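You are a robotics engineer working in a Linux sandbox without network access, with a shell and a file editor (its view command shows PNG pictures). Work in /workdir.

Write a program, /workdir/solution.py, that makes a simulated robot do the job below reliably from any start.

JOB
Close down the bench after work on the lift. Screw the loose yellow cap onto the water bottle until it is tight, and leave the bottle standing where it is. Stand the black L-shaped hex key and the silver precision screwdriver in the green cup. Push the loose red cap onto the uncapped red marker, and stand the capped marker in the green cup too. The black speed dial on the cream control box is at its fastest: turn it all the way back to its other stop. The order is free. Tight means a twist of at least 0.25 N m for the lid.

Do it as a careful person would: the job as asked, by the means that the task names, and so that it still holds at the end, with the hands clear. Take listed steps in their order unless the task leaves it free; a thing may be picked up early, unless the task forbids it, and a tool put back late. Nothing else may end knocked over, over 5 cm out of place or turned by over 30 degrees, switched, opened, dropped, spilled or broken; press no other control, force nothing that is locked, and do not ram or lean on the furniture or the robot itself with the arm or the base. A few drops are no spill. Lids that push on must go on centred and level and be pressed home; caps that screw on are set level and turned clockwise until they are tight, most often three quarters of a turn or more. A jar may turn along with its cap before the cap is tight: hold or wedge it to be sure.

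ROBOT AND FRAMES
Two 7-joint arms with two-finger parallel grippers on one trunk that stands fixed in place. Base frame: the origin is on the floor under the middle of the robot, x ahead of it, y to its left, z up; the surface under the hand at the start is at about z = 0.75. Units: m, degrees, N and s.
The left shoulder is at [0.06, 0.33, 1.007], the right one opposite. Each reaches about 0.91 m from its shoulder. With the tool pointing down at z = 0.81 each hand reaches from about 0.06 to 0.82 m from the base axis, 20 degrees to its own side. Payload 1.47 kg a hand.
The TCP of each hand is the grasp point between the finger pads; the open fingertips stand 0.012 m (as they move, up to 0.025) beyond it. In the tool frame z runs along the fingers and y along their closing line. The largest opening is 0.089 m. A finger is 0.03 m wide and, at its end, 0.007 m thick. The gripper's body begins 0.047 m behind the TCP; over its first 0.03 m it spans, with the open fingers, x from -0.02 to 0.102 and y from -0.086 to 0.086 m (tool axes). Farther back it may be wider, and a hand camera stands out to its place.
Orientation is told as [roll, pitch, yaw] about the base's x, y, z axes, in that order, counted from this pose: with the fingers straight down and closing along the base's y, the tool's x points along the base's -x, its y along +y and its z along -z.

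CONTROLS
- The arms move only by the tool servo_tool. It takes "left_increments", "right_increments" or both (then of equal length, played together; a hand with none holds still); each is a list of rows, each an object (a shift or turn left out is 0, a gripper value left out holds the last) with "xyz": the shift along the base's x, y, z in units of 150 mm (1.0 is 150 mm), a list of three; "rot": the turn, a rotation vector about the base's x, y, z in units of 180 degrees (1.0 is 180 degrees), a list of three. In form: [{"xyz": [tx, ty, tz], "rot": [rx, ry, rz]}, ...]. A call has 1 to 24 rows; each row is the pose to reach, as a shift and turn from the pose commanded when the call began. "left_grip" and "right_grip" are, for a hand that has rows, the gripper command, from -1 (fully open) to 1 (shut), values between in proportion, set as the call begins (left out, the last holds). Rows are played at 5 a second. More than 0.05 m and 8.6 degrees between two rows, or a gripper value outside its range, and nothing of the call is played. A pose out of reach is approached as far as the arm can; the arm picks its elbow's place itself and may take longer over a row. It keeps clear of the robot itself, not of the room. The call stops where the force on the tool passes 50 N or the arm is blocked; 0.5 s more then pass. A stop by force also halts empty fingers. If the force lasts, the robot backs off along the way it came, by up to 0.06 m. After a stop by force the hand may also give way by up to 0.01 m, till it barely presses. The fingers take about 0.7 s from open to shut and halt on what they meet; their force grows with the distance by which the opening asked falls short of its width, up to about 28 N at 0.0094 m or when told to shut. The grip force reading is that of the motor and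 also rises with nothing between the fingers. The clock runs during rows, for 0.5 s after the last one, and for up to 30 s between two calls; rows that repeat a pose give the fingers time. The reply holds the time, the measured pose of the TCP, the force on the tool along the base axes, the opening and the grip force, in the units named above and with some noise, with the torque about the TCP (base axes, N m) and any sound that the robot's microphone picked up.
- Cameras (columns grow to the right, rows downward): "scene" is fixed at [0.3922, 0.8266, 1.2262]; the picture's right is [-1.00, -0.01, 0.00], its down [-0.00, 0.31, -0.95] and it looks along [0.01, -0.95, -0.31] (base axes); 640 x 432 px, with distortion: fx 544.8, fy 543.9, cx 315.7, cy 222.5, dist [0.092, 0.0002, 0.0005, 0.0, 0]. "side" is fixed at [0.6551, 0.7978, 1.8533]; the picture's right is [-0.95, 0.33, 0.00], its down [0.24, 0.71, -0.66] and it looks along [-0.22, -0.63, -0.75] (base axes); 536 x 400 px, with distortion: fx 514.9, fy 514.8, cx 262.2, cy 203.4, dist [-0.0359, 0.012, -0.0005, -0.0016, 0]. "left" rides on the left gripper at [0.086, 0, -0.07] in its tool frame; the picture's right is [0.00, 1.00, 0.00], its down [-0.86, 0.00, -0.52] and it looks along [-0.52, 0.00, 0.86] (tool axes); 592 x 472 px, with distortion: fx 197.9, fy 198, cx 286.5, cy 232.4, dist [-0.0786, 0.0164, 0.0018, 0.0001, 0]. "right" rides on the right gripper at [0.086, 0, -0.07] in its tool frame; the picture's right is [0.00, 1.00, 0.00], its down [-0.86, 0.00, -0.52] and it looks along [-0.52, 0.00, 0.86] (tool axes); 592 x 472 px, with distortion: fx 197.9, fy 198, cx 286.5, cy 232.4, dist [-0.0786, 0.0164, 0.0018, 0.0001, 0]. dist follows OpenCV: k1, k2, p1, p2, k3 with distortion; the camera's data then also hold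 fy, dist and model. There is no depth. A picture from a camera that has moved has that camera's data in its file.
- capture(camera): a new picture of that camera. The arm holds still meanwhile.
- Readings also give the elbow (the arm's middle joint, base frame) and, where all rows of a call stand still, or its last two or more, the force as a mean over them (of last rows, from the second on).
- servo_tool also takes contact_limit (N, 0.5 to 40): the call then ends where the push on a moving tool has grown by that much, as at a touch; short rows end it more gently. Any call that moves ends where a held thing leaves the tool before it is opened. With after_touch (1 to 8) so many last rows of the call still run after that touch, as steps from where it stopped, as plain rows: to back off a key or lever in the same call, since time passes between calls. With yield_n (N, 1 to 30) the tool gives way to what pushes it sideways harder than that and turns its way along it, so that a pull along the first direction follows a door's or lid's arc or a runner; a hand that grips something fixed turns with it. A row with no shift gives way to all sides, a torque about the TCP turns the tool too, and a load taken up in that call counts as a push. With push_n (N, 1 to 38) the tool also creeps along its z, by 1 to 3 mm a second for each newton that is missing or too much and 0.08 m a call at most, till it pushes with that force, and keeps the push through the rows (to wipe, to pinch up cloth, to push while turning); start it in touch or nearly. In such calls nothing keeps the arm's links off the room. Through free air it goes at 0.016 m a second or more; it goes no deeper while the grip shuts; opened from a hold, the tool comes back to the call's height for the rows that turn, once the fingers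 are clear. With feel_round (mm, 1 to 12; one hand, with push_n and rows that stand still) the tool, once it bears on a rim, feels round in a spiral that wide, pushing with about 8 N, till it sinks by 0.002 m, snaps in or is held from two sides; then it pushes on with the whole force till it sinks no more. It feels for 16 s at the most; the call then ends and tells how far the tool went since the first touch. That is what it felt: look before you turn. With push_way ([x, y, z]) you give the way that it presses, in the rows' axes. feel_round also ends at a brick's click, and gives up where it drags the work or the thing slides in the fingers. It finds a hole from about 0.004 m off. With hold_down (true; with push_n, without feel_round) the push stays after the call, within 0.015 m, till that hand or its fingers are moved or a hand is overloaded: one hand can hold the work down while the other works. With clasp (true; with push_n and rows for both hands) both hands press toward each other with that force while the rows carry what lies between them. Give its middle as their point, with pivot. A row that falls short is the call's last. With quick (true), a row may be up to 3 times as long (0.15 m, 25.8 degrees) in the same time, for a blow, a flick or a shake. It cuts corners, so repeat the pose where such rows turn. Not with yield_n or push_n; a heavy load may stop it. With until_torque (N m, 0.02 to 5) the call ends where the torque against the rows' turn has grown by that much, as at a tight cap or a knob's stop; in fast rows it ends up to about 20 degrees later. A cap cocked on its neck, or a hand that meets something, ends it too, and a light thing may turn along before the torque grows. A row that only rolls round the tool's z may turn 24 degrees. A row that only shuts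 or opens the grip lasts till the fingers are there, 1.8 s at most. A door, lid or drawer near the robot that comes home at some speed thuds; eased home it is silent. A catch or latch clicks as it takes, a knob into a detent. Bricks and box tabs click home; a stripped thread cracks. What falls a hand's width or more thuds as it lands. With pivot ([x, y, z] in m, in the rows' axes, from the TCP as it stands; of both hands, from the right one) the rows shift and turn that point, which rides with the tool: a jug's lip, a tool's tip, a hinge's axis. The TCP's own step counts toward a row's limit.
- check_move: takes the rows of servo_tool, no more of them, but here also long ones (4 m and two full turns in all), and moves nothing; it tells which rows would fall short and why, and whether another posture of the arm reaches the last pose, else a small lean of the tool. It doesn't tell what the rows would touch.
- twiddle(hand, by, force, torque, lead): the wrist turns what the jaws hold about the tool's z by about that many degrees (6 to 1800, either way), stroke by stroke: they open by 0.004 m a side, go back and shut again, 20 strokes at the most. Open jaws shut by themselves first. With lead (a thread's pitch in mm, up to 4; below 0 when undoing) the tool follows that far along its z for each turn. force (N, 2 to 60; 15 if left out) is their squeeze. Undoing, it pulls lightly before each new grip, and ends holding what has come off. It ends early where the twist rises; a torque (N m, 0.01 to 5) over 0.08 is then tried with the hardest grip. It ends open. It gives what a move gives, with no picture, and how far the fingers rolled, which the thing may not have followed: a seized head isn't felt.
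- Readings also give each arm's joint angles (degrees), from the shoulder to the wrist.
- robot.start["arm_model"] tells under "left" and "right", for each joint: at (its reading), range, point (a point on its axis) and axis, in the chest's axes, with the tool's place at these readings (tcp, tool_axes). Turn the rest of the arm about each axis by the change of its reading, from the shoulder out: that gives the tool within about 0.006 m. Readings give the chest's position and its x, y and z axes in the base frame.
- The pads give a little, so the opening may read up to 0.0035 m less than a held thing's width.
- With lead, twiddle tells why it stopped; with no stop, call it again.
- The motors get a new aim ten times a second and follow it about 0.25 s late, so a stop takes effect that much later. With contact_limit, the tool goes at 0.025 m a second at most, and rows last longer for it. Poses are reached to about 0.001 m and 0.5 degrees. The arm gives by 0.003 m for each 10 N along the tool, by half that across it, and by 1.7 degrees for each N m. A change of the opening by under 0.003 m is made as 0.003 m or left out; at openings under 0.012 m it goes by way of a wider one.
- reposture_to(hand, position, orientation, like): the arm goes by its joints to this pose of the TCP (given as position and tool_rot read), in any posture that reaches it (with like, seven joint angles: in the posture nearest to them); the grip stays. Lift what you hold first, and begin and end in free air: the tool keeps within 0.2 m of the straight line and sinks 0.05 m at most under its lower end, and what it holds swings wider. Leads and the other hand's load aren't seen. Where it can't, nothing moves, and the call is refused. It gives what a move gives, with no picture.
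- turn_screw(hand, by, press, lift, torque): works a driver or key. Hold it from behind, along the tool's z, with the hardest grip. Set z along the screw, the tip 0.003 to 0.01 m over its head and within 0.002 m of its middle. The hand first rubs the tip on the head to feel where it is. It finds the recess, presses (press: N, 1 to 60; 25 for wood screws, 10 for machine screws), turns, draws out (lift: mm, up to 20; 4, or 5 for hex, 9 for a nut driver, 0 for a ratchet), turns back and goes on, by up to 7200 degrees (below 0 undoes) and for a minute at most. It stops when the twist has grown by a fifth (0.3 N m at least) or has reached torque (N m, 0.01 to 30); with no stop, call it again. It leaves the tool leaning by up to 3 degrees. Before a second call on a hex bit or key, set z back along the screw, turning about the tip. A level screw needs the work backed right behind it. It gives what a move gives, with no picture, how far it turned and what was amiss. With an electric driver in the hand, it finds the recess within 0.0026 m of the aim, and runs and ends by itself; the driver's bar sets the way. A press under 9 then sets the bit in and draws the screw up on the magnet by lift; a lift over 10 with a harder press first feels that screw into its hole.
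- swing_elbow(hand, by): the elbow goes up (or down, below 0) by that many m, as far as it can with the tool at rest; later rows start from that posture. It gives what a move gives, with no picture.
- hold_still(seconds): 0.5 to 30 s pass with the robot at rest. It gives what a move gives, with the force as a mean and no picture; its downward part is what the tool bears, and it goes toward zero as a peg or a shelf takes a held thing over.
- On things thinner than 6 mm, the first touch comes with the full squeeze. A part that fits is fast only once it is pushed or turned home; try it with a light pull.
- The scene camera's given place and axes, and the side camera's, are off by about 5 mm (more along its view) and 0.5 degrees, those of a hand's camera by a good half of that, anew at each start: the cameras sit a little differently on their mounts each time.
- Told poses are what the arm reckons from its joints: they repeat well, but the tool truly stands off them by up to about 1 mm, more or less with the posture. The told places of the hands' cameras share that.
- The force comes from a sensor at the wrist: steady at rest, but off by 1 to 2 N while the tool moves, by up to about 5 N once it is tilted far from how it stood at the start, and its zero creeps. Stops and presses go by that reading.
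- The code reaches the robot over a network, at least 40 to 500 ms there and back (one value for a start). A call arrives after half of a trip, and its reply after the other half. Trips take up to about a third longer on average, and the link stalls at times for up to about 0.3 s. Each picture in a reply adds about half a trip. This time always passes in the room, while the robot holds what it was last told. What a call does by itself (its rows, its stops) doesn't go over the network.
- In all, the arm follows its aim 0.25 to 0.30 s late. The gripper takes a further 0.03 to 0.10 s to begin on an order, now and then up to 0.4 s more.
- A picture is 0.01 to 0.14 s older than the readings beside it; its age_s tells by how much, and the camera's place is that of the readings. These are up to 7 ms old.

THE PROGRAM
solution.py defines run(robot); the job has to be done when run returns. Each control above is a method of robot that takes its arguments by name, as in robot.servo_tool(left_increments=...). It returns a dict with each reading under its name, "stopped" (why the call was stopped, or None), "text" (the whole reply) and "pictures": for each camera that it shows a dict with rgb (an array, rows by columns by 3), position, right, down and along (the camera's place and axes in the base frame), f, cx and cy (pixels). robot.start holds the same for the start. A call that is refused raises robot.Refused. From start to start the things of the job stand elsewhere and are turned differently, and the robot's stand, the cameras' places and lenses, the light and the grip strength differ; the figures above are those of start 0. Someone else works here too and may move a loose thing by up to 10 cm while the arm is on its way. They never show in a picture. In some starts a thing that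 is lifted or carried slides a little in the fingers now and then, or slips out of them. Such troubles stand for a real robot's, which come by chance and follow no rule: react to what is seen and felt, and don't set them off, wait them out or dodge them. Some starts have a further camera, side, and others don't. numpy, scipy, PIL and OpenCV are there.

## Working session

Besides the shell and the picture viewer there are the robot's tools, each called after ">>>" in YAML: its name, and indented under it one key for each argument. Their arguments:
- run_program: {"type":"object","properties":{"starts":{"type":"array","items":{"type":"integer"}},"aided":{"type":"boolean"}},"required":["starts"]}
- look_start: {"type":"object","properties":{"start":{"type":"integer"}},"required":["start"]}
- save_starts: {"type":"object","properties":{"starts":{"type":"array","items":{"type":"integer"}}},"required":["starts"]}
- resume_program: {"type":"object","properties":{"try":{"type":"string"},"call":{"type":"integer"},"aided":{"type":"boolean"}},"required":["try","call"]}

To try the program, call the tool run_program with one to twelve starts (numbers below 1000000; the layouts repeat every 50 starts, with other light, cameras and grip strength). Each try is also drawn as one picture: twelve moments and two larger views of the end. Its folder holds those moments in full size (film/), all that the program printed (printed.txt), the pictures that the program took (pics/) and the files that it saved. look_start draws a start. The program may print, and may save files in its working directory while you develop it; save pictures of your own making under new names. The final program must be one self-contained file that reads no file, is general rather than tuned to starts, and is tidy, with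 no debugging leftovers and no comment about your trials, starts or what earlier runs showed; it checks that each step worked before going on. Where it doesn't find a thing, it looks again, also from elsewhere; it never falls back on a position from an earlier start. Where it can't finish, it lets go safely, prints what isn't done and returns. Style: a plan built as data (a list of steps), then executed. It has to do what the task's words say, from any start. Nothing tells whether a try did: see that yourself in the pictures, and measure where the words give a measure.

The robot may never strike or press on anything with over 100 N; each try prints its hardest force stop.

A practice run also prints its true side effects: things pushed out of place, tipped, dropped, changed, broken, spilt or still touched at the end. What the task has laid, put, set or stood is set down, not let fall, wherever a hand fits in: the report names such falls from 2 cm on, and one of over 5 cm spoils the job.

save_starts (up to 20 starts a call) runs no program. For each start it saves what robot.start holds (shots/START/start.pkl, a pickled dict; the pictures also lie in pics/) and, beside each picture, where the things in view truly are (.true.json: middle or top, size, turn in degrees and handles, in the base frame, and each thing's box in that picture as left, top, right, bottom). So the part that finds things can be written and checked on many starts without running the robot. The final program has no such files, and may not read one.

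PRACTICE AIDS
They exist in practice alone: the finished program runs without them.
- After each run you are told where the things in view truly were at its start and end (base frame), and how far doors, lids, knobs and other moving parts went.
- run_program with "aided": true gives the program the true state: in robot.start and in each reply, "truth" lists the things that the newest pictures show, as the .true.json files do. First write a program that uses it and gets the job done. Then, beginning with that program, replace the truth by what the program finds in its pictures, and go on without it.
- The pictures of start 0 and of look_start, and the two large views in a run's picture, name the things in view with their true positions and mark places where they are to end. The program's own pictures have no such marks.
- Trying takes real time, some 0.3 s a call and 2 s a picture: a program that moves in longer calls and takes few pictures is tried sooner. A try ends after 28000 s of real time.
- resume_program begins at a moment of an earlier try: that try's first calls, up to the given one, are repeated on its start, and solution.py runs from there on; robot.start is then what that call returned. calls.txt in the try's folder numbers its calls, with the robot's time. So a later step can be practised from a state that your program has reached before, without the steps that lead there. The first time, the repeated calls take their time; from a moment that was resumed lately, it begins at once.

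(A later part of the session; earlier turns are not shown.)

View /workdir/dev/m.png

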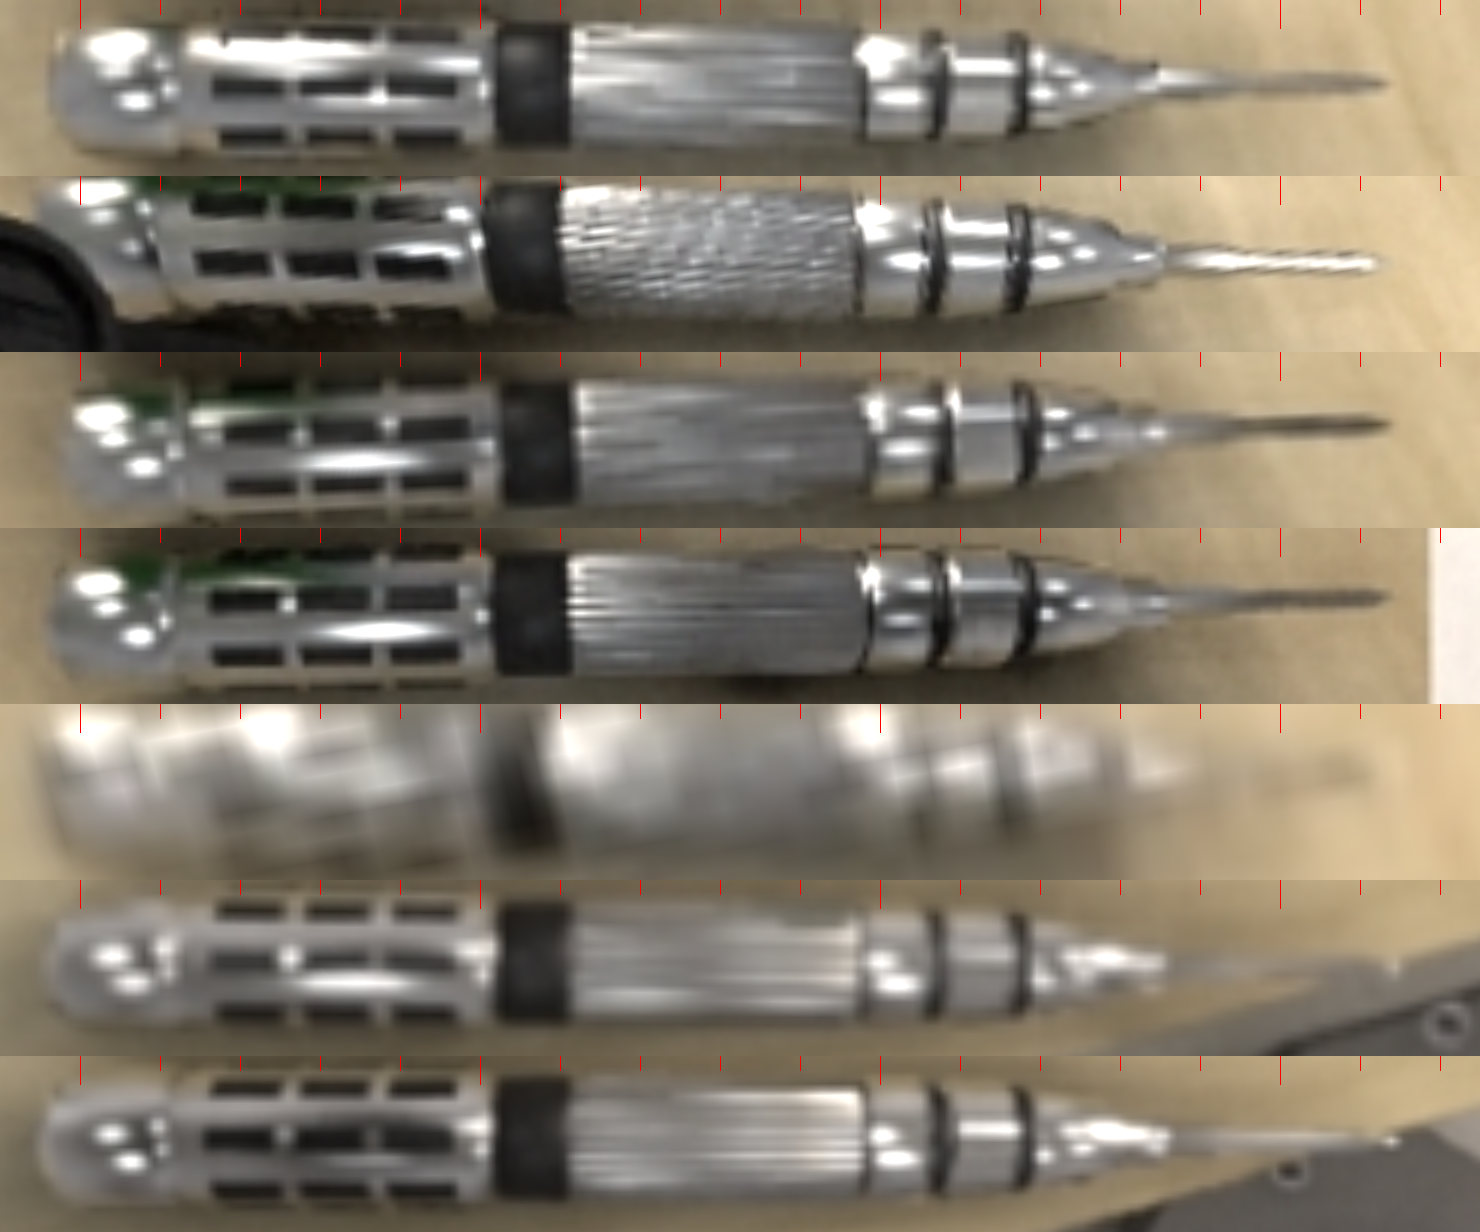

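```bash
cd /workdir; wc -l src/*.py dev/*.py; cat build.sh; cat src/a_geometry.py src/b_shapes.py
```

```text
   218 src/a_geometry.py
    98 src/b_shapes.py
   430 src/c_vision.py
   216 src/d_motion.py
   286 src/e_bench.py
   191 src/f_handling.py
   549 src/g_job.py
    66 dev/base0.py
   410 dev/c_vision_old.py
    38 dev/cal.py
    36 dev/cal2.py
    25 dev/cal3.py
    25 dev/cal4.py
   106 dev/debug.py
    16 dev/e1.py
    25 dev/e2.py
    10 dev/e3.py
    20 dev/ev.py
    19 dev/exp_head.py
    97 dev/fake.py
     7 dev/kin.py
    13 dev/mont.py
    44 dev/off.py
    29 dev/rect.py
    39 dev/rig0.py
    11 dev/sheet.py
    15 dev/t1.py
    12 dev/t2.py
    13 dev/t3.py
     6 dev/t4.py
    21 dev/tab.py
    24 dev/v1.py
    24 dev/v2.py
    18 dev/v3.py
    20 dev/v4.py
  3177 total
#!/bin/bash
# build.sh [dev]
cd /workdir; cat src/[a-z]_*.py > solution.py; [ "$1" = dev ] && cat dev/debug.py >> solution.py; python -c "import ast;ast.parse(open('solution.py').read())"
"""Closes down the bench: caps the bottle and the marker, fills the cup, turns the dial back."""
import copy
import itertools
from dataclasses import dataclass

import cv2
import numpy as np
from scipy import ndimage
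from scipy.linalg import block_diag
from scipy.optimize import least_squares
from scipy.spatial import cKDTree
from scipy.spatial.transform import Rotation

HANDS = ("left", "right")
OTHER = {"left": "right", "right": "left"}
SIDE = {"left": 1.0, "right": -1.0}
X, Y, Z = np.eye(3)
TABLE = 0.75
FULL_OPEN = 0.089


class Trouble(Exception):
    """A step did not work; the plan may try it again."""


# ---------------------------------------------------------------- poses (4 x 4, often stacked)

def unit(v):
    v = np.asarray(v, float)
    return v / np.maximum(np.linalg.norm(v, axis=-1, keepdims=True), 1e-12)


def heading(degrees):
    a = np.radians(degrees)
    return np.stack([np.cos(a), np.sin(a), np.zeros_like(a)], -1)


def bearing(v):
    return np.degrees(np.arctan2(v[..., 1], v[..., 0]))


def pose(position=(0.0, 0.0, 0.0), rotation=np.eye(3)):
    position, rotation = np.asarray(position, float), np.asarray(rotation, float)
    T = np.zeros(np.broadcast_shapes(position.shape[:-1], rotation.shape[:-2]) + (4, 4))
    T[..., :3, :3], T[..., :3, 3], T[..., 3, 3] = rotation, position, 1.0
    return T


def turn(axis, degrees):
    vector = np.radians(np.asarray(degrees, float))[..., None] * np.asarray(axis, float)
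    return pose(rotation=Rotation.from_rotvec(vector.reshape(-1, 3)).as_matrix().reshape(vector.shape + (3,)))


def frame(origin, z, x):
    """The pose at origin with its z axis along z and its x axis as near to x as can be."""
    z, x = np.broadcast_arrays(unit(z), np.asarray(x, float))
    y = unit(np.cross(z, x))
    return pose(origin, np.stack([np.cross(y, z), y, z], -1))


def shifted(T, by):
    return pose(by) @ T


def turned(T, point, axis, degrees):
    return pose(point) @ turn(axis, degrees) @ pose(-np.asarray(point)) @ T


def apply(T, points):
    return np.asarray(points, float) @ np.swapaxes(T[..., :3, :3], -1, -2) + T[..., None, :3, 3]


def at(T, point):
    return T[..., :3, :3] @ np.asarray(point, float) + T[..., :3, 3]


def difference(A, B):
    """The shift and the rotation vector that lead from pose A to pose B."""
    spin = B[..., :3, :3] @ np.swapaxes(A[..., :3, :3], -1, -2)
    return B[..., :3, 3] - A[..., :3, 3], Rotation.from_matrix(spin).as_rotvec()


def between(A, B, step=0.04, angle=7.5):
    """Evenly spaced poses from A (left out) to B."""
    shift, spin = difference(A, B)
    n = int(max(1, np.ceil(np.linalg.norm(shift) / step), np.ceil(np.degrees(np.linalg.norm(spin)) / angle)))
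    part = np.arange(1, n + 1)[:, None] / n
    return pose(A[:3, 3] + part * shift, Rotation.from_rotvec(part * spin).as_matrix() @ A[:3, :3])


FINGERS_DOWN = np.diag([-1.0, 1.0, -1.0])


def reading_to_pose(position, angles):
    return pose(position, Rotation.from_euler("xyz", angles, degrees=True).as_matrix() @ FINGERS_DOWN)


def pose_to_reading(T):
    angles = Rotation.from_matrix(T[:3, :3] @ FINGERS_DOWN).as_euler("xyz", degrees=True)
    return T[:3, 3].tolist(), angles.tolist()


def tool(position, camera_side, lean=0.0):
    """A tool pose with its camera toward that bearing and its fingers leaning that far toward it."""
    return pose(position) @ turn(Z, camera_side) @ turn(Y, -np.asarray(lean, float)) @ frame([0, 0, 0], -Z, X)


# ---------------------------------------------------------------- the robot's shape and reach

def fingertip(opening):
    """How far the fingertips stand beyond the TCP; the linkage swings them out as it shuts."""
    return np.sqrt(0.055 ** 2 - (opening / 2 - 0.009) ** 2) - 0.0299


def finger_corners(opening):
    return np.array([(x, s * (opening / 2 + y), fingertip(opening))
                     for x in (-0.015, 0.015) for s in (-1, 1) for y in (0.0, 0.007)])


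def gripper_spheres(opening):
    """Spheres (x, y, z, radius) in the tool frame that fill the hand."""
    tip, half = fingertip(opening), opening / 2
    spheres = [(0.088, 0, -0.078, 0.022), (0.06, 0, -0.105, 0.013), (-0.048, 0, -0.105, 0.024),
               (0, 0, -0.069, 0.025), (0, 0, -0.165, 0.047), (0, 0, -0.205, 0.045), (0, 0, -0.247, 0.05)]
    for s in (-1, 1):
        for x in (-0.011, 0.0, 0.011):
            spheres += [(x, s * (half + 0.0035), tip - 0.004, 0.0045), (x, s * (half + 0.005), tip - 0.016, 0.006),
                        (x, s * (half + 0.006), tip - 0.03, 0.007)]
        spheres += [(0, s * (half + 0.006), tip - 0.046, 0.013), (0, s * (half + 0.029), tip - 0.063, 0.012),
                    (0, s * (half / 2 + 0.036), tip / 2 - 0.076, 0.012), (0, s * 0.03, -0.069, 0.025),
                    (0, s * 0.02, -0.095, 0.034), (0, s * 0.011, -0.127, 0.04)]
    return np.array(spheres)


def moved_spheres(T, spheres):
    centres = apply(T, spheres[:, :3])
    return np.concatenate([centres, np.broadcast_to(spheres[:, 3:], centres.shape[:-1] + (1,))], -1)


class Arm:
    """Kinematics of one arm; joint vectors are in radians and come in stacks."""

    def __init__(self, start, hand):
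        model = start["arm_model"][hand]
        chest = np.array(start["chest position"])
        self.zero = np.radians(model["at"])
        self.low, self.high = np.radians(model["range"]).T
        self.points = np.array(model["point"]) + chest
        self.axes = unit(model["axis"])
        self.cross = np.array([np.cross(np.eye(3), axis) for axis in self.axes])
        self.tcp = frame(np.array(model["tcp"]) + chest, model["tool_axes"][2], model["tool_axes"][0])
        self.shoulder = self.points[0]
        self.roll = np.sign(self.axes[6] @ self.tcp[:3, 2])         # which way the last joint turns the tool

    def forward(self, q):
        """The tool poses, and a point on and the direction of each joint's axis."""
        R, t = np.broadcast_to(np.eye(3), (len(q), 3, 3)), np.zeros((len(q), 3))
        points, axes = [], []
        for j, K in enumerate(self.cross):
            points.append(R @ self.points[j] + t)
            axes.append(R @ self.axes[j])
            angle = (q[:, j] - self.zero[j])[:, None, None]
            R = R @ (np.eye(3) + np.sin(angle) * K + (1 - np.cos(angle)) * (K @ K))
            t = points[-1] - R @ self.points[j]
        return pose(t, R) @ self.tcp, np.stack(points, 1), np.stack(axes, 1)

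    def approach(self, q, goals, rounds):
        """Least-norm steps toward the goals, as the servo takes them; also gives what is left."""
        for k in range(rounds + 1):
            T, points, axes = self.forward(q)
            shift, spin = difference(T, goals)
            error = np.hstack([shift, 0.3 * spin])
            if k < rounds:
                J = np.concatenate([np.cross(axes, T[:, None, :3, 3] - points), 0.3 * axes], 2)
                gram = np.swapaxes(J, 1, 2) @ J + 2e-4 * np.eye(6)
                step = (J @ np.linalg.solve(gram, error[..., None]))[..., 0]
                q = q + step * np.minimum(1.0, 0.35 / np.maximum(np.abs(step).max(1, keepdims=True), 1e-9))
        return q, np.linalg.norm(error, axis=1)

    def solve(self, goals):
        """Elbow-up postures for the goals, and how comfortable they are (below zero: not usable)."""
        wrist = goals[:, :3, 3] - 0.25 * goals[:, :3, 2] - self.shoulder
        q = np.tile(np.radians([0.0, 0, 0, 110, 0, 70, 0]), (len(goals), 1))
        q[:, 0] = np.arctan2(wrist[:, 1], wrist[:, 0]) * self.axes[0, 2]
        for _ in range(3):
            T, _, axes = self.forward(q)
            x, want = T[:, :3, 0], goals[:, :3, 0]
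            q[:, 6] += np.arctan2(np.sum(np.cross(x, want) * axes[:, 6], 1), np.sum(x * want, 1))
            q, error = self.approach(q, goals, 6)
        q[:, 6] = (q[:, 6] + np.pi) % (2 * np.pi) - np.pi
        return q, np.where(error < 0.001, self.comfort(q), -1.0)

    def comfort(self, q):
        """The least angle left to a joint's end, or to an elbow or wrist that is straight or folded up."""
        low = np.maximum(self.low + np.radians(5), np.radians([-180, -180, -180, 32, -180, 8, -180]))
        high = np.minimum(self.high - np.radians(5), np.radians([180, 180, 180, 160, 180, 140, 180]))
        return np.minimum(q - low, high - q).min(-1)

    def follow(self, q, path):
        """The postures that the servo passes along a path from q, or None if it would not get through."""
        postures, q = [], q[None]
        for goal in path:
            q, error = self.approach(q, goal[None], 2)
            if error[0] > 0.001:
                q, error = self.approach(q, goal[None], 6)
            if error[0] > 0.002 or np.minimum(q - self.low, self.high - q).min() < np.radians(3):
                return None
            postures.append(q[0])
        return np.array(postures)

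    def link_spheres(self, q):
        """Spheres round the forearm and the upper arm."""
        _, points, _ = self.forward(q)
        shoulder, elbow, wrist = points[:, 1], points[:, 3], points[:, 5]
        centres = [wrist + (elbow - wrist) * part for part in np.linspace(0, 1, 7)]
        centres += [elbow + (shoulder - elbow) * part for part in (0.25, 0.5, 0.75)]
        radii = np.array([0.055, 0.06, 0.065, 0.07, 0.07, 0.07, 0.07, 0.07, 0.07, 0.07])
        return np.concatenate([np.stack(centres, 1), np.broadcast_to(radii[:, None], (len(q), len(radii), 1))], -1)


# ---------------------------------------------------------------- what the things look like

@dataclass
class Part:
    """A convex piece of a thing: its colour cue, the points of its outline and spheres that fill it."""
    cue: str
    outline: np.ndarray
    spheres: np.ndarray


def drum(cue, low, high, radius, top_radius=None, place=np.eye(4), hollow=False):
    top_radius = radius if top_radius is None else top_radius
    circle = heading(np.arange(0.0, 360.0, 15.0 if radius < 0.02 else 7.5))
    rings = np.linspace((low, radius), (high, top_radius), 2 + int((high - low) / 0.005))
    wall = circle * rings[:, None, 1:] + Z * rings[:, None, :1]
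    if hollow:
        spheres = np.pad(wall.reshape(-1, 3), ((0, 0), (0, 1)))
    elif radius < 0.01:
        inset = np.minimum(rings[:, 1] * 0.8, (high - low) / 2)
        spheres = np.pad(np.stack([np.clip(rings[:, 0], low + inset, high - inset), rings[:, 1]], 1), ((0, 0), (2, 0)))
    else:
        spheres = np.pad(np.concatenate([wall[:, ::2] * (k, k, 1) for k in (0.3, 0.65, 1.0)], 1).reshape(-1, 3),
                         ((0, 0), (0, 1)))
    return Part(cue, apply(place, wall[[0, -1]].reshape(-1, 3)), moved_spheres(place, spheres))


def block(cue, xs, ys, zs):
    lattice = [np.linspace(a, b, 2 + int((b - a) / 0.007)) for a, b in (xs, ys, zs)]
    return Part(cue, np.array(list(itertools.product(xs, ys, zs))), np.array(list(itertools.product(*lattice, [0.0]))))


@dataclass
class Shape:
    """A thing in its own frame, z along its axis. Parts without a cue are solid but are not compared."""
    parts: list
    rests: list             # the poses in which it can rest on the bench at the origin
    least_match: float = 0.5
    round: bool = True

    def __post_init__(self):
        self.outline = np.concatenate([part.outline for part in self.parts])
        self.spheres = np.concatenate([part.spheres for part in self.parts])
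        self.middle = (self.outline.min(0) + self.outline.max(0)) / 2
        self.cues = sorted({part.cue for part in self.parts} - {"", "clear"})

    def has_heading(self, T):
        return not self.round or bool(abs(T[2, 2]) < 0.9)


def lying(radius, side=Y):
    return frame((0, 0, TABLE + radius), X, side)


UPRIGHT = pose((0, 0, TABLE))
CUP_HEIGHT, CUP_FLOOR, CUP_FOOT, CUP_RIM = 0.1, 0.003, 0.027, 0.0365
BOTTLE_RADIUS, BOTTLE_HEIGHT = 0.032, 0.213
LID_RADIUS, LID_HEIGHT, LID_LOOSE, LID_TIGHT = 0.016, 0.013, 0.2065, 0.2035
PEN_RADIUS, BARREL_END, NECK_END, MARKER_LENGTH, CAP_LENGTH = 0.009, 0.089, 0.108, 0.118, 0.046
KEY_LENGTH, KEY_ARM, KEY_RADIUS = 0.0925, 0.0335, 0.0028
DRIVER_LENGTH, DRIVER_RADIUS = 0.166, 0.0085
PANEL, KEY_TOP, DIAL_TOP, DIAL_WIDTH, DIAL_SWING = 0.045, 0.0535, 0.065, 0.007, 35.0

BARREL = [drum("red", 0.0, 0.009, PEN_RADIUS), drum("pale", 0.009, 0.059, PEN_RADIUS),
          drum("red", 0.059, 0.064, PEN_RADIUS), drum("pale", 0.064, BARREL_END, PEN_RADIUS)]
NIB = [drum("red", BARREL_END, NECK_END, 0.006), drum("red", NECK_END, MARKER_LENGTH, 0.0018)]
BOTTLE = [drum("", 0.0, 0.135, BOTTLE_RADIUS), drum("", 0.135, 0.196, BOTTLE_RADIUS, 0.013),
          drum("label", 0.02, 0.145, BOTTLE_RADIUS - 0.002)]
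NECK = [drum("yellow", 0.1976, 0.2018, 0.0152), drum("clear", 0.2018, BOTTLE_HEIGHT, 0.0135)]
STOP_BUTTON = pose((0.0598, 0, 0))

SHAPES = {
    "cup": Shape([drum("green", 0.0, CUP_HEIGHT, CUP_FOOT, CUP_RIM, hollow=True)], [UPRIGHT], 0.5),
    "bottle": Shape(BOTTLE + NECK, [UPRIGHT], 0.22),
    "neck": Shape(NECK, [UPRIGHT], 0.45),
    "closed bottle": Shape(BOTTLE + [drum("yellow", 0.198, LID_TIGHT + LID_HEIGHT, LID_RADIUS)], [UPRIGHT], 0.4),
    "box": Shape([block("", (-0.02, 0.103), (-0.028, 0.148), (0.0, PANEL)),
                  block("", (-0.001, 0.027), (0.113, 0.128), (PANEL, 0.056)),
                  block("", (0.023, 0.041), (0.033, 0.051), (PANEL, KEY_TOP)),
                  block("yellow", (-0.0063, 0.0117), (0.033, 0.051), (PANEL, KEY_TOP)),
                  block("blue", (-0.0063, 0.0117), (0.0666, 0.0846), (PANEL, KEY_TOP)),
                  block("green", (0.023, 0.041), (0.0666, 0.0846), (PANEL, KEY_TOP)),
                  drum("yellow", PANEL - 0.0005, PANEL, 0.0225, place=STOP_BUTTON),
                  drum("red", PANEL, 0.065, 0.0075, place=STOP_BUTTON),
                  drum("red", 0.065, 0.075, 0.0175, 0.016, place=STOP_BUTTON),
                  drum("", 0.075, 0.082, 0.016, 0.01, place=STOP_BUTTON)], [UPRIGHT], 0.35, round=False),
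    "lid": Shape([drum("yellow", 0.0, LID_HEIGHT, LID_RADIUS)], [UPRIGHT, lying(LID_RADIUS)]),
    "cap": Shape([drum("red", 0.0, CAP_LENGTH, PEN_RADIUS)], [UPRIGHT, lying(PEN_RADIUS)]),
    "marker": Shape(BARREL + NIB, [lying(PEN_RADIUS)], 0.42),
    "capped marker": Shape(BARREL + [drum("red", BARREL_END, BARREL_END + CAP_LENGTH, PEN_RADIUS)],
                           [lying(PEN_RADIUS)], 0.42),
    "key": Shape([drum("steel", 0.003, KEY_LENGTH, KEY_RADIUS),
                  drum("steel", 0.003, KEY_ARM, KEY_RADIUS, place=turn(Y, 90.0))],
                 [lying(KEY_RADIUS), lying(KEY_RADIUS, -Y)], 0.55, round=False),
    "screwdriver": Shape([drum("steel", 0.0, 0.107, DRIVER_RADIUS), drum("steel", 0.107, 0.138, DRIVER_RADIUS, 0.003),
                          drum("steel", 0.138, DRIVER_LENGTH, 0.0012)], [lying(0.0088)], 0.58),
}
```

```bash
cd /workdir; cat src/c_vision.py
```

```text
# ---------------------------------------------------------------- pictures

BENCH = (0.2, 0.92, -0.62, 0.62)        # the part of the bench that is searched: x from, to, y from, to
WOOD = np.array([1.1, 1.0, 0.78])       # the hue of the bench top, to which each picture is balanced
GREY_CUES = ("pale", "label", "steel", "clutter")
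NOISE = 0.6                             # of a cue in one pixel, allowing for the errors that neighbours share


def ramp(value, zero, one):
    return np.clip((value - zero) / (one - zero), 0.0, 1.0).astype(np.float32)


def through_lens(picture, points):
    """Pixels of points that are given in the camera's own axes."""
    depth = np.maximum(points[..., 2], 0.005)
    x, y = np.clip(points[..., 0] / depth, -3, 3), np.clip(points[..., 1] / depth, -3, 3)
    k1, k2, p1, p2, k3 = picture.get("dist", np.zeros(5))
    r2 = x * x + y * y
    radial = 1 + r2 * (k1 + r2 * (k2 + r2 * k3))
    u = x * radial + 2 * p1 * x * y + p2 * (r2 + 2 * x * x)
    v = y * radial + p1 * (r2 + 2 * y * y) + 2 * p2 * x * y
    fx, fy = picture["f"], picture.get("fy", picture["f"])
    return np.stack([fx * u + picture["cx"] - 0.5, fy * v + picture["cy"] - 0.5], -1)


def told_camera(picture):
    return frame(picture["position"], picture["along"], picture["right"])


def sample(image, pixels):
    return ndimage.map_coordinates(image, [pixels[..., 1], pixels[..., 0]], order=1)


def paint(canvas, pixels, value):
    hull = cv2.convexHull(np.round(np.clip(pixels, -4000, 4000) * 16).astype(np.int32))
    cv2.fillConvexPoly(canvas, hull, value, shift=4)


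# Edges of a finger's outline: from, to (x, y outward of the pad, z from the tip) and which way is outside.
FINGER_EDGES = np.array([[(0.009, 0.0007, 0), (-0.009, 0.0007, 0), (0, -1, 1)],
                         [(-0.0157, 0.0007, -0.006), (-0.0157, 0.0007, -0.028), (-1, -1, 0)],
                         [(0.016, 0.007, -0.004), (0.016, 0.007, -0.010), (0, 1, 0)],
                         [(0.016, 0.008, -0.021), (0.016, 0.008, -0.032), (0, 1, 0)],
                         [(0.014, 0.0037, 0), (0.014, 0.0057, 0), (0, 0, 1)]])


def find_mount(pictures, mount, opening):
    """Corrects a hand camera's place in the tool frame by where its pictures show the open fingers."""
    start, end, outward = np.swapaxes(FINGER_EDGES, 0, 1)
    edge = np.linspace(start, end, 8) + (0, opening / 2, fingertip(opening))
    points, along, outward = (np.concatenate([a, a * (1, -1, 1)]).reshape(-1, 3)
                              for a in np.broadcast_arrays(edge, unit(end - start), outward))

    def pixels(shift, nudge=0.0):
        return through_lens(pictures[0], (points + nudge - mount[:3, 3] - shift[..., None, :]) @ mount[:3, :3])

    zero = np.zeros(3)
    normal = unit(pixels(zero, 1e-4 * along) - pixels(zero))[:, ::-1] * (1, -1)
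    normal *= np.sign(np.sum(normal * (pixels(zero, 1e-4 * outward) - pixels(zero)), 1))[:, None]
    grey = np.max([picture["rgb"].mean(2) for picture in pictures], 0)
    shifts = np.array(list(itertools.product(np.arange(-0.01, 0.0101, 0.001), repeat=3)))
    tried = pixels(shifts)
    contrast = sample(np.sqrt(grey), tried + 1.5 * normal) - sample(np.sqrt(grey), tried - 1.5 * normal)
    shift = shifts[contrast.sum(1).argmax()]
    across = np.arange(-3, 3.01, 0.25)
    for _ in range(2):
        profile = sample(grey, pixels(shift)[:, None] + across[:, None] * normal[:, None])
        dark, light = profile[:, :3].mean(1, keepdims=True), profile[:, -3:].mean(1, keepdims=True)
        covered = np.clip((light - profile) / np.maximum(light - dark, 1), 0, 1).sum(1, keepdims=True)
        found = pixels(shift) + (across[0] + 0.25 * (covered - 0.5)) * normal
        sharp = (light - dark)[:, 0] > 30
        shift = least_squares(lambda s: np.r_[np.sum((pixels(s) - found) * normal, 1) * sharp / 0.3, s / 0.004],
                              shift, loss="soft_l1", x_scale=1e-3).x
    return shifted(mount, shift)


def gripper_outlines(opening):
    """Convex pieces, in the tool frame, that cover what the hand hides from its own camera."""
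    tip, half = fingertip(opening), opening / 2
    sections = [[(0.0, tip), (0.0085, tip), (0.0085, tip - 0.04), (0.0, tip - 0.04)],
                [(0.008, tip - 0.011), (0.0125, tip - 0.011), (0.0125, tip - 0.04), (0.008, tip - 0.04)],
                [(-0.003, tip - 0.04), (0.015, tip - 0.036), (0.043, tip - 0.06), (0.06 - half, -0.09),
                 (0.01 - half, -0.055)]]
    pieces = [np.array([(x, s * (half + y), z) for x in (-width, width) for y, z in section])
              for s in (-1, 1) for section, width in zip(sections, (0.016, 0.01, 0.0155))]
    return pieces + [np.array([(x, s * 0.053, z) for s in (-1, 1) for x, z in
                               ((-0.02, -0.046), (0.023, -0.046), (0.034, -0.08), (0.04, -0.11), (-0.02, -0.11))])]


class View:
    """One picture with its camera's pose, its colour cues and the pixels in which they can be trusted."""

    def __init__(self, picture, camera, wood=WOOD, other_arm=()):
        self.picture, self.camera, self.inverse = picture, camera, np.linalg.inv(camera)
        self.rgb = picture["rgb"].astype(np.float32)
        self.unique, self.seen, self.backed = np.ones((3,) + self.rgb.shape[:2], np.uint8)
        self.wood, self.other_arm, self.maps = wood, other_arm, None

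    def project(self, points):
        return through_lens(self.picture, points @ self.inverse[:3, :3].T + self.inverse[:3, 3])

    def depth(self, points):
        return (points - self.camera[:3, 3]) @ self.camera[:3, 2]

    def cover(self, pieces):
        mask = np.zeros_like(self.seen)
        for piece in pieces:
            if self.depth(piece).max() > 0.01:
                paint(mask, self.project(piece), 1)
        return mask

    def hiding(self, alike=(), before=(), behind=()):
        """A copy of this view that allows for pieces like the thing sought, before it or behind it.

        A colour counts even where it may be hidden, but its absence does not; what is behind spoils only grey cues.
        """
        view = copy.copy(self)
        alike, before, behind = (1 - cv2.dilate(self.cover(pieces), np.ones((5, 5), np.uint8))
                                 for pieces in (alike, before, behind))
        view.unique, view.seen, view.backed = self.unique & alike, self.seen & alike & before, self.backed & behind
        return view

    def back_with(self, top):
        """Notes where the bench top, a convex outline, is the background: grey things stand out only there."""
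        picture, (rows, columns) = self.picture, self.seen.shape
        pixels = np.stack(np.meshgrid(np.arange(2.0, columns, 4), np.arange(2.0, rows, 4)), -1)
        lens = np.array([[picture["f"], 0, picture["cx"]], [0, picture.get("fy", picture["f"]), picture["cy"]], Z])
        rays = cv2.undistortPoints(pixels.reshape(-1, 1, 2), lens, np.array(picture.get("dist", np.zeros(5)), float))
        rays = np.pad(rays[:, 0], ((0, 0), (0, 1)), constant_values=1.0) @ self.camera[:3, :3].T
        spots = self.camera[:3, 3] + rays * ((TABLE - self.camera[2, 3]) / np.minimum(rays[:, 2:], -1e-6))
        backed = lies_within(top, spots, 0.006).reshape(pixels.shape[:2]).astype(np.uint8)
        self.backed = cv2.resize(backed, (columns, rows), interpolation=cv2.INTER_NEAREST)

    def trusted(self, cue):
        if cue in GREY_CUES:
            return (self.seen & self.backed).astype(np.float32)
        return (self.seen | self.unique & (self.cues()[cue] > 0.6) if cue else self.seen).astype(np.float32)

    def at_points(self, cue, points):
        """The cue, or with None the colour, where a grid of points is seen, and how far it is trusted there."""
        pixels = self.project(points).astype(np.float32)
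        trusted = cv2.remap(self.trusted(cue), pixels, None, cv2.INTER_LINEAR) * (self.depth(points) > 0.02)
        return cv2.remap(self.cues()[cue] if cue else self.rgb, pixels, None, cv2.INTER_LINEAR), trusted

    def wood_colour(self):
        """The hue of the bench top in this picture, or the one given if little of the bench is seen."""
        colours, seen = self.at_points(None, level_grid((0.33, 0.8, -0.45, 0.5), TABLE, 0.008))
        r, g, b = colours[seen > 0.9].T + 1
        woody = (r > g) & (g > b) & (r < 1.35 * g) & (b > 0.5 * g) & (r > 1.15 * b) & (g > 50) & (r < 252)
        if woody.sum() > 150:
            return np.array([np.median(r[woody] / g[woody]), 1.0, np.median(b[woody] / g[woody])])
        return self.wood

    def cues(self):
        """For each colour cue, how surely each pixel has it."""
        if self.maps is None:
            self.wood = self.wood_colour()
            r, g, b = np.moveaxis(self.rgb / (self.wood / WOOD).astype(np.float32), 2, 0)
            maps = {"red": ramp((r - g - abs(g - b)) / (r + 15), 0.08, 0.45),
                    "yellow": ramp((b + 8) / (np.minimum(r, g) + 8), 0.68, 0.32) * ramp(r / (g + 1), 0.85, 1.0),
                    "green": ramp((g - np.maximum(r, b)) / (g + 12), 0.04, 0.24),
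                    "blue": ramp((b - r) / (b + 25), 0.15, 0.35) * ramp(b / (g + 1), 1.0, 1.15)}
            maps["yellow"] *= ramp(g / (r + 1), 0.5, 0.62)
            plain = 1 - np.max(list(maps.values()), 0)
            glare = ramp(self.rgb[..., 0], 244, 252)
            grey = ramp((b + 6) / (r + 6), 0.79, 0.91) * plain
            woody = np.minimum(plain, 1 - grey * (1 - glare)) * self.seen * (g > 45) + 1e-4
            light = (g + 1) / (cv2.blur(woody * (g + 1), (41, 41)) / cv2.blur(woody, (41, 41)))
            dark = np.maximum(ramp(light, 0.86, 0.52), ramp(g, 45, 25)) * plain
            maps["pale"] = grey * ramp(light, 0.45, 0.7) * (1 - glare * ramp(self.rgb[..., 2], 250, 238))
            maps["label"] = np.maximum(maps["pale"], maps["green"])
            maps["steel"] = np.maximum(grey * (1 - glare), dark)
            maps["clutter"] = np.max([maps["steel"], maps["pale"], 1 - plain], 0)
            self.maps = maps
        return self.maps


def level_grid(region, height, step):
    x, y = np.meshgrid(np.arange(region[0], region[1], step), np.arange(region[2], region[3], step))
    return np.stack([x, y, np.full_like(x, height)], -1)


def lies_within(outline, points, margin):
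    """Which points lie, seen from above, inside a convex counterclockwise outline by that margin."""
    inward = unit(np.roll(outline, -1, 0) - outline)[:, ::-1] * (-1, 1)
    return (points[..., :2] @ inward.T - np.sum(outline * inward, 1)).min(-1) > margin


def pieces_of(name, T):
    return [apply(T, part.outline) for part in SHAPES[name].parts]


# ---------------------------------------------------------------- finding things

class Patch:
    """The bit of a view round a thing, in which drawings of the thing are compared with the cues."""
    FINE = 4

    def __init__(self, view, shape, T, blur):
        self.view, self.shape, self.blur = view, shape, blur
        points = apply(T, np.concatenate([part.outline for part in shape.parts if part.cue]))
        pixels = view.project(points)
        self.step = int(np.sqrt(np.prod(np.minimum(np.ptp(pixels, axis=0), 400)) / 9000)) + 1
        margin = (3 * blur + 4) * self.step
        self.low = np.maximum(pixels.min(0) - margin, 0).astype(int)
        self.size = ((np.minimum(pixels.max(0) + margin, view.seen.shape[::-1]) - self.low) // self.step).astype(int)
        self.pixel = self.step * view.depth(points.mean(0)) / view.picture["f"]
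        self.usable = self.size.min() > 6 and view.depth(points).min() > 0.015
        if self.usable:
            seen = np.array([self.cut(view.trusted(cue)) for cue in shape.cues])
            self.seen, drawn = seen * (1 - self.draw(T, ["clear"])), self.draw(T, shape.cues)
            reach = np.ones((2 * int(2 * blur + 2) + 1,) * 2, np.uint8)
            self.near = np.array([cv2.dilate((layer > 0).astype(np.uint8), reach) > 0 for layer in drawn])
            self.cues = self.smooth([self.cut(view.cues()[cue]) for cue in shape.cues])
            whole = [sum(cv2.contourArea(cv2.convexHull(view.project(apply(T, part.outline)).astype(np.float32)))
                         for part in shape.parts if part.cue == cue) for cue in shape.cues]
            self.shares = np.minimum((drawn * seen).sum((1, 2)) * self.step ** 2 / np.maximum(whole, 1.0), 1.0)
            self.share = self.shares.mean()
            self.usable = self.share > 0.12

    def cut(self, image):
        (u, v), (w, h) = self.low, self.size * self.step
        return cv2.resize(image[v:v + h, u:u + w], tuple(self.size), interpolation=cv2.INTER_AREA)

    def smooth(self, layers):
        return np.array([cv2.GaussianBlur(layer, (0, 0), self.blur) for layer in layers * self.seen]) * self.near

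    def draw(self, T, cues):
        canvas = np.zeros(self.size[::-1] * self.FINE, np.uint8)
        parts = [part for part in self.shape.parts if part.cue in cues]
        eye = at(np.linalg.inv(T), self.view.camera[:3, 3])
        for part in sorted(parts, key=lambda part: -np.linalg.norm(part.outline.mean(0) - eye)):
            pixels = self.view.project(apply(T, part.outline))
            paint(canvas, (pixels - self.low + 0.5) * self.FINE / self.step - 0.5, cues.index(part.cue) + 1)
        return np.array([cv2.resize((canvas == k + 1).astype(np.float32), tuple(self.size),
                                    interpolation=cv2.INTER_AREA) for k in range(len(cues))])

    def misfit(self, T):
        return (self.smooth(self.draw(T, self.shape.cues)) - self.cues)[self.near]

    def slack(self, T):
        """How the misfit changes with the likely errors of each cue's spread and strength."""
        drawn = self.draw(T, self.shape.cues)
        spread = np.hypot(*np.gradient(drawn, axis=(1, 2))) * (0.7 / self.step + 0.0007 / self.pixel)
        alone = np.eye(len(drawn))[:, :, None, None]
        return np.stack([self.smooth(change)[self.near] for change in (*(alone * spread), *(alone * 0.2 * drawn))], 1)

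    def overlaps(self, T):
        """For each cue, what drawing and picture have in common over their union, a pixel's shift allowed."""
        drawn = self.smooth(self.draw(T, self.shape.cues))
        tried = np.array([np.roll(drawn, shift, (1, 2)) for shift in itertools.product((-1, 0, 1), repeat=2)])
        return (np.minimum(tried, self.cues).sum((2, 3)) / (np.maximum(tried, self.cues).sum((2, 3)) + 1e-6)).max(0)


def patches_of(shape, T, views, blur):
    return [patch for patch in (Patch(view, shape, T, blur) for view in views) if patch.usable]


def best_views(shape, T, views, count=3):
    """Those of the views that show most of the thing, and from nearest."""
    def worth(patch):
        return patch.share ** 2 / np.linalg.norm(patch.view.camera[:3, 3] - at(T, shape.middle))
    return [patch.view for patch in sorted(patches_of(shape, T, views, 0.9), key=worth, reverse=True)[:count]]


def match_of(shape, T, views, blur=0.9):
    """How well the views show the cues of the thing at this pose: 1 is perfect; a hidden cue tells nothing."""
    shares, overlaps = np.full(len(shape.cues), 1e-6), np.zeros(len(shape.cues))
    for patch in patches_of(shape, T, views, blur):
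        shares, overlaps = shares + patch.shares, overlaps + patch.shares * patch.overlaps(T)
    hidden = np.maximum(0.25 - shares, 0.0)
    return float(np.exp(np.log((overlaps + hidden * 0.6 * shape.least_match) / (shares + hidden) + 1e-3).mean()))


def refine(shape, T, views, shifts, spins=(), about=None, blurs=(3.0, 1.6, 0.8)):
    """Fits a pose to the views. The shifts and spins (round about) are the errors that it is likely to have.

    Besides, each view may see the thing shifted by the error of its own camera.
    """
    about = shape.middle if about is None else about
    centre, lever = at(T, about), np.linalg.norm(shape.outline - about, axis=1).max()
    twists = block_diag(np.reshape(shifts, (-1, 3)), np.reshape(spins, (-1, 3)))
    count, amounts, seeing = len(twists), np.zeros(len(twists) + 3 * len(views)), []
    for k, view in enumerate(views):
        sight = centre - view.camera[:3, 3]
        axes, distance = frame(centre, sight, view.camera[:3, 0])[:3, :3].T, np.linalg.norm(sight)
        across = np.hypot(0.7 * distance / view.picture["f"], 0.0005)
        effects = np.pad(twists, ((0, 3 * len(views)), (0, 0)))
        effects[count + 3 * k:count + 3 * k + 3, :3] = axes * [[across], [across], [0.002]]
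        probes = block_diag(axes * [[1], [1], [distance / lever]], unit(np.reshape(spins, (-1, 3))) / lever)
        seeing.append((view, effects, probes))

    def moved(twist):
        return pose(centre + twist[:3], Rotation.from_rotvec(twist[3:]).as_matrix()) @ pose(-centre) @ T

    def judge(tried):
        misfit = np.concatenate([patch.misfit(moved(tried @ effects)) for patch, effects in patches]) / NOISE
        excused = slack.T @ misfit
        return misfit, misfit @ misfit - excused @ excuse @ excused + tried @ tried

    for blur in blurs:
        patches, slopes, slacks, in_pixels = [], [], [], []
        for view, effects, probes in seeing:
            twist = amounts @ effects
            patch = Patch(view, shape, moved(twist), blur)
            if patch.usable:
                patches.append((patch, effects))
                in_pixels.append(effects @ np.linalg.pinv(patch.pixel * probes))
                changes = [patch.misfit(moved(twist + half)) - patch.misfit(moved(twist - half))
                           for half in 0.5 * patch.pixel * probes]
                slopes.append((in_pixels[-1] @ changes).T / NOISE)
                slacks.append(patch.slack(moved(twist)) / NOISE)
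        if not patches:
            break
        slack = block_diag(*slacks)
        J = np.hstack([np.vstack(slopes), slack])
        excuse, solver = (np.linalg.inv(M.T @ M + np.eye(M.shape[1])) for M in (slack, J))
        (misfit, cost), stride = judge(amounts), 2 * blur
        for _ in range(7):
            step = -(solver @ (J.T @ misfit + np.pad(amounts, (0, slack.shape[1]))))[:len(amounts)]
            pixels = np.abs(step @ np.hstack(in_pixels)).max() + 1e-9
            tried = amounts + step * min(1.0, stride / pixels)
            new_misfit, new_cost = judge(tried)
            if new_cost < cost:
                amounts, misfit, cost = tried, new_misfit, new_cost
            else:
                stride = min(stride, pixels) / 3
            if min(stride, pixels) < 0.05 * blur:
                break
    return moved(amounts[:count] @ twists)


def guesses(shape, rest, views, region, count):
    """Likely poses in the region, from plans of the cues that are searched with plans of the thing."""
    step = 0.0025
    centred = shifted(rest, -at(rest, shape.middle) * (1, 1, 0))
    half = int(np.linalg.norm(apply(centred, shape.outline)[:, :2], axis=1).max() / step) + 5
    poses = turn(Z, np.arange(0, 360, 7.5 if shape.has_heading(rest) else 360)) @ centred
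    scores = 1.0
    for cue in shape.cues:
        outlines = [part.outline for part in shape.parts if part.cue == cue]
        grid = level_grid(region, apply(rest, np.concatenate(outlines))[:, 2].mean(), step)
        values, trusted = np.swapaxes([view.at_points(cue, grid) for view in views], 0, 1)
        plan = cv2.GaussianBlur((values * trusted).sum(0) / np.maximum(trusted.sum(0), 0.7), (0, 0), 0.8)
        layers = []
        for T in poses:
            inside = np.zeros((2 * half + 1,) * 2, np.uint8)
            for outline in outlines:
                paint(inside, apply(T, outline)[:, :2] / step + half, 1)
            around = cv2.dilate(inside, np.ones((9, 9), np.uint8)) - cv2.dilate(inside, np.ones((3, 3), np.uint8))
            kernel = (inside / inside.sum() - around / around.sum()).astype(np.float32)
            layers.append(cv2.filter2D(plan, -1, kernel, borderType=cv2.BORDER_CONSTANT))
        scores = scores * np.maximum(layers, 0.0)
    best, found = scores.max(0), []
    while len(found) < count and best.max() > 0.03 ** len(shape.cues):
        row, column = np.unravel_index(best.argmax(), best.shape)
        found.append(shifted(poses[scores[:, row, column].argmax()], grid[row, column] * (1, 1, 0)))
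        cv2.circle(best, (int(column), int(row)), 12, 0.0, -1)
    return found


def settle_on_bench(shape, T, views):
    """The resting pose near T that fits the views best, and its match."""
    views = best_views(shape, T, views)
    T = refine(shape, T, views, (0.02 * X, 0.02 * Y), [0.3 * Z] * shape.has_heading(T))
    return T, match_of(shape, T, views)


def end_for_end(shape, T):
    return turned(T, at(T, shape.spheres[:, :3].mean(0)), T[:3, 0] if abs(T[2, 2]) > 0.9 else Z, 180.0)


def search(name, views, region=BENCH, last=None):
    """The pose at which the thing rests in the region, or None. Its last pose is kept unless another is better."""
    shape = SHAPES[name]
    kept = (None, 0.0) if last is None else settle_on_bench(shape, last, views)
    fits = [(kept[0], kept[1] + 0.06)]
    if kept[1] < 0.7:
        starts = [T for rest in shape.rests for T in guesses(shape, rest, views, region, 8)]
        starts.sort(key=lambda T: -match_of(shape, T, best_views(shape, T, views), 1.5))
        fits += [settle_on_bench(shape, T, views) for T in starts[:3]]
    T, match = max(fits, key=lambda fit: fit[1])
    if match > 0.3 and shape.round and shape.has_heading(T):
        T, match = max((T, match), settle_on_bench(shape, end_for_end(shape, T), views), key=lambda fit: fit[1])
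    return T if match >= shape.least_match else None


def hollowness(view, T, height, radius):
    """How much darker the middle of a round thing's end is than its rim."""
    rings = heading(np.arange(0.0, 360.0, 10.0)) * radius * np.array([0.2, 0.45, 0.78, 0.84, 0.9])[:, None, None]
    light = sample(view.rgb[..., 0], view.project(apply(T, rings + height * Z)))
    return 1 - np.median(light[:2]) / (np.median(light[2:].max(0)) + 1)


def find_bench_top(views):
    """The convex outline of the bare wood that the views show."""
    grid = level_grid((0.1, 1.2, -1.0, 1.0), TABLE, 0.005)
    clutter, trusted = np.swapaxes([view.at_points("clutter", grid) for view in views], 0, 1)
    wood = ((clutter < 0.3) & (trusted > 0.9)).any(0).astype(np.uint8)
    labels, count = ndimage.label(cv2.morphologyEx(wood, cv2.MORPH_OPEN, np.ones((7, 7), np.uint8)))
    largest = labels == 1 + np.bincount(labels.ravel(), minlength=2)[1:].argmax()
    hull = cv2.convexHull(grid[largest][:, :2].astype(np.float32))
    return cv2.approxPolyDP(hull, 0.004, True)[:, 0].astype(float)


def find_clutter(views):
    """Points that fill whatever else stands on the bench: the places through which no view sees bare wood."""
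    grid = level_grid(BENCH, TABLE, 0.006)
    tops = np.zeros(grid.shape[:2], np.float32)
    for height in np.arange(0.0, 0.22, 0.008):
        clutter, trusted = np.swapaxes([view.at_points("clutter", grid + height * Z) for view in views], 0, 1)
        solid = ((trusted > 0.9).sum(0) >= 3) & (np.where(trusted > 0.9, clutter, 1.0).min(0) > 0.45)
        tops[cv2.morphologyEx(solid.astype(np.uint8), cv2.MORPH_OPEN, np.ones((2, 2), np.uint8)) > 0] = height
    tops = cv2.dilate(tops, np.ones((3, 3), np.uint8))
    return np.concatenate([grid[tops >= height] + height * Z for height in np.arange(0.0155, 0.22, 0.008)])


def dial_angle(box, view):
    """Where the dial's white pointer stands, in degrees from the middle of its swing."""
    along, across = np.meshgrid(np.linspace(0.004, 0.011, 8), (-0.0027, -0.0005, 0.0005, 0.0027))
    strip = np.stack([along, across, np.full_like(along, DIAL_TOP)], -1).reshape(-1, 3)
    angles = np.arange(-50.0, 50.5, 1.0)
    nudges = np.pad(list(itertools.product(np.arange(-0.0012, 0.0013, 0.0003), repeat=2)), ((0, 0), (0, 1)))
    points = apply(box @ pose(nudges)[:, None] @ turn(Z, angles), strip)
    light = sample(view.rgb.mean(2) * view.seen, view.project(points)).reshape(points.shape[:2] + along.shape)
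    contrast = (light[:, :, 1:3].mean(2) - light[:, :, ::3].max(2)).mean(-1)
    contrast = (contrast * np.exp(-np.sum(nudges ** 2, 1) / 0.003 ** 2)[:, None]).max(0)
    return angles[contrast.argmax()] if contrast.max() > 12 else None
```

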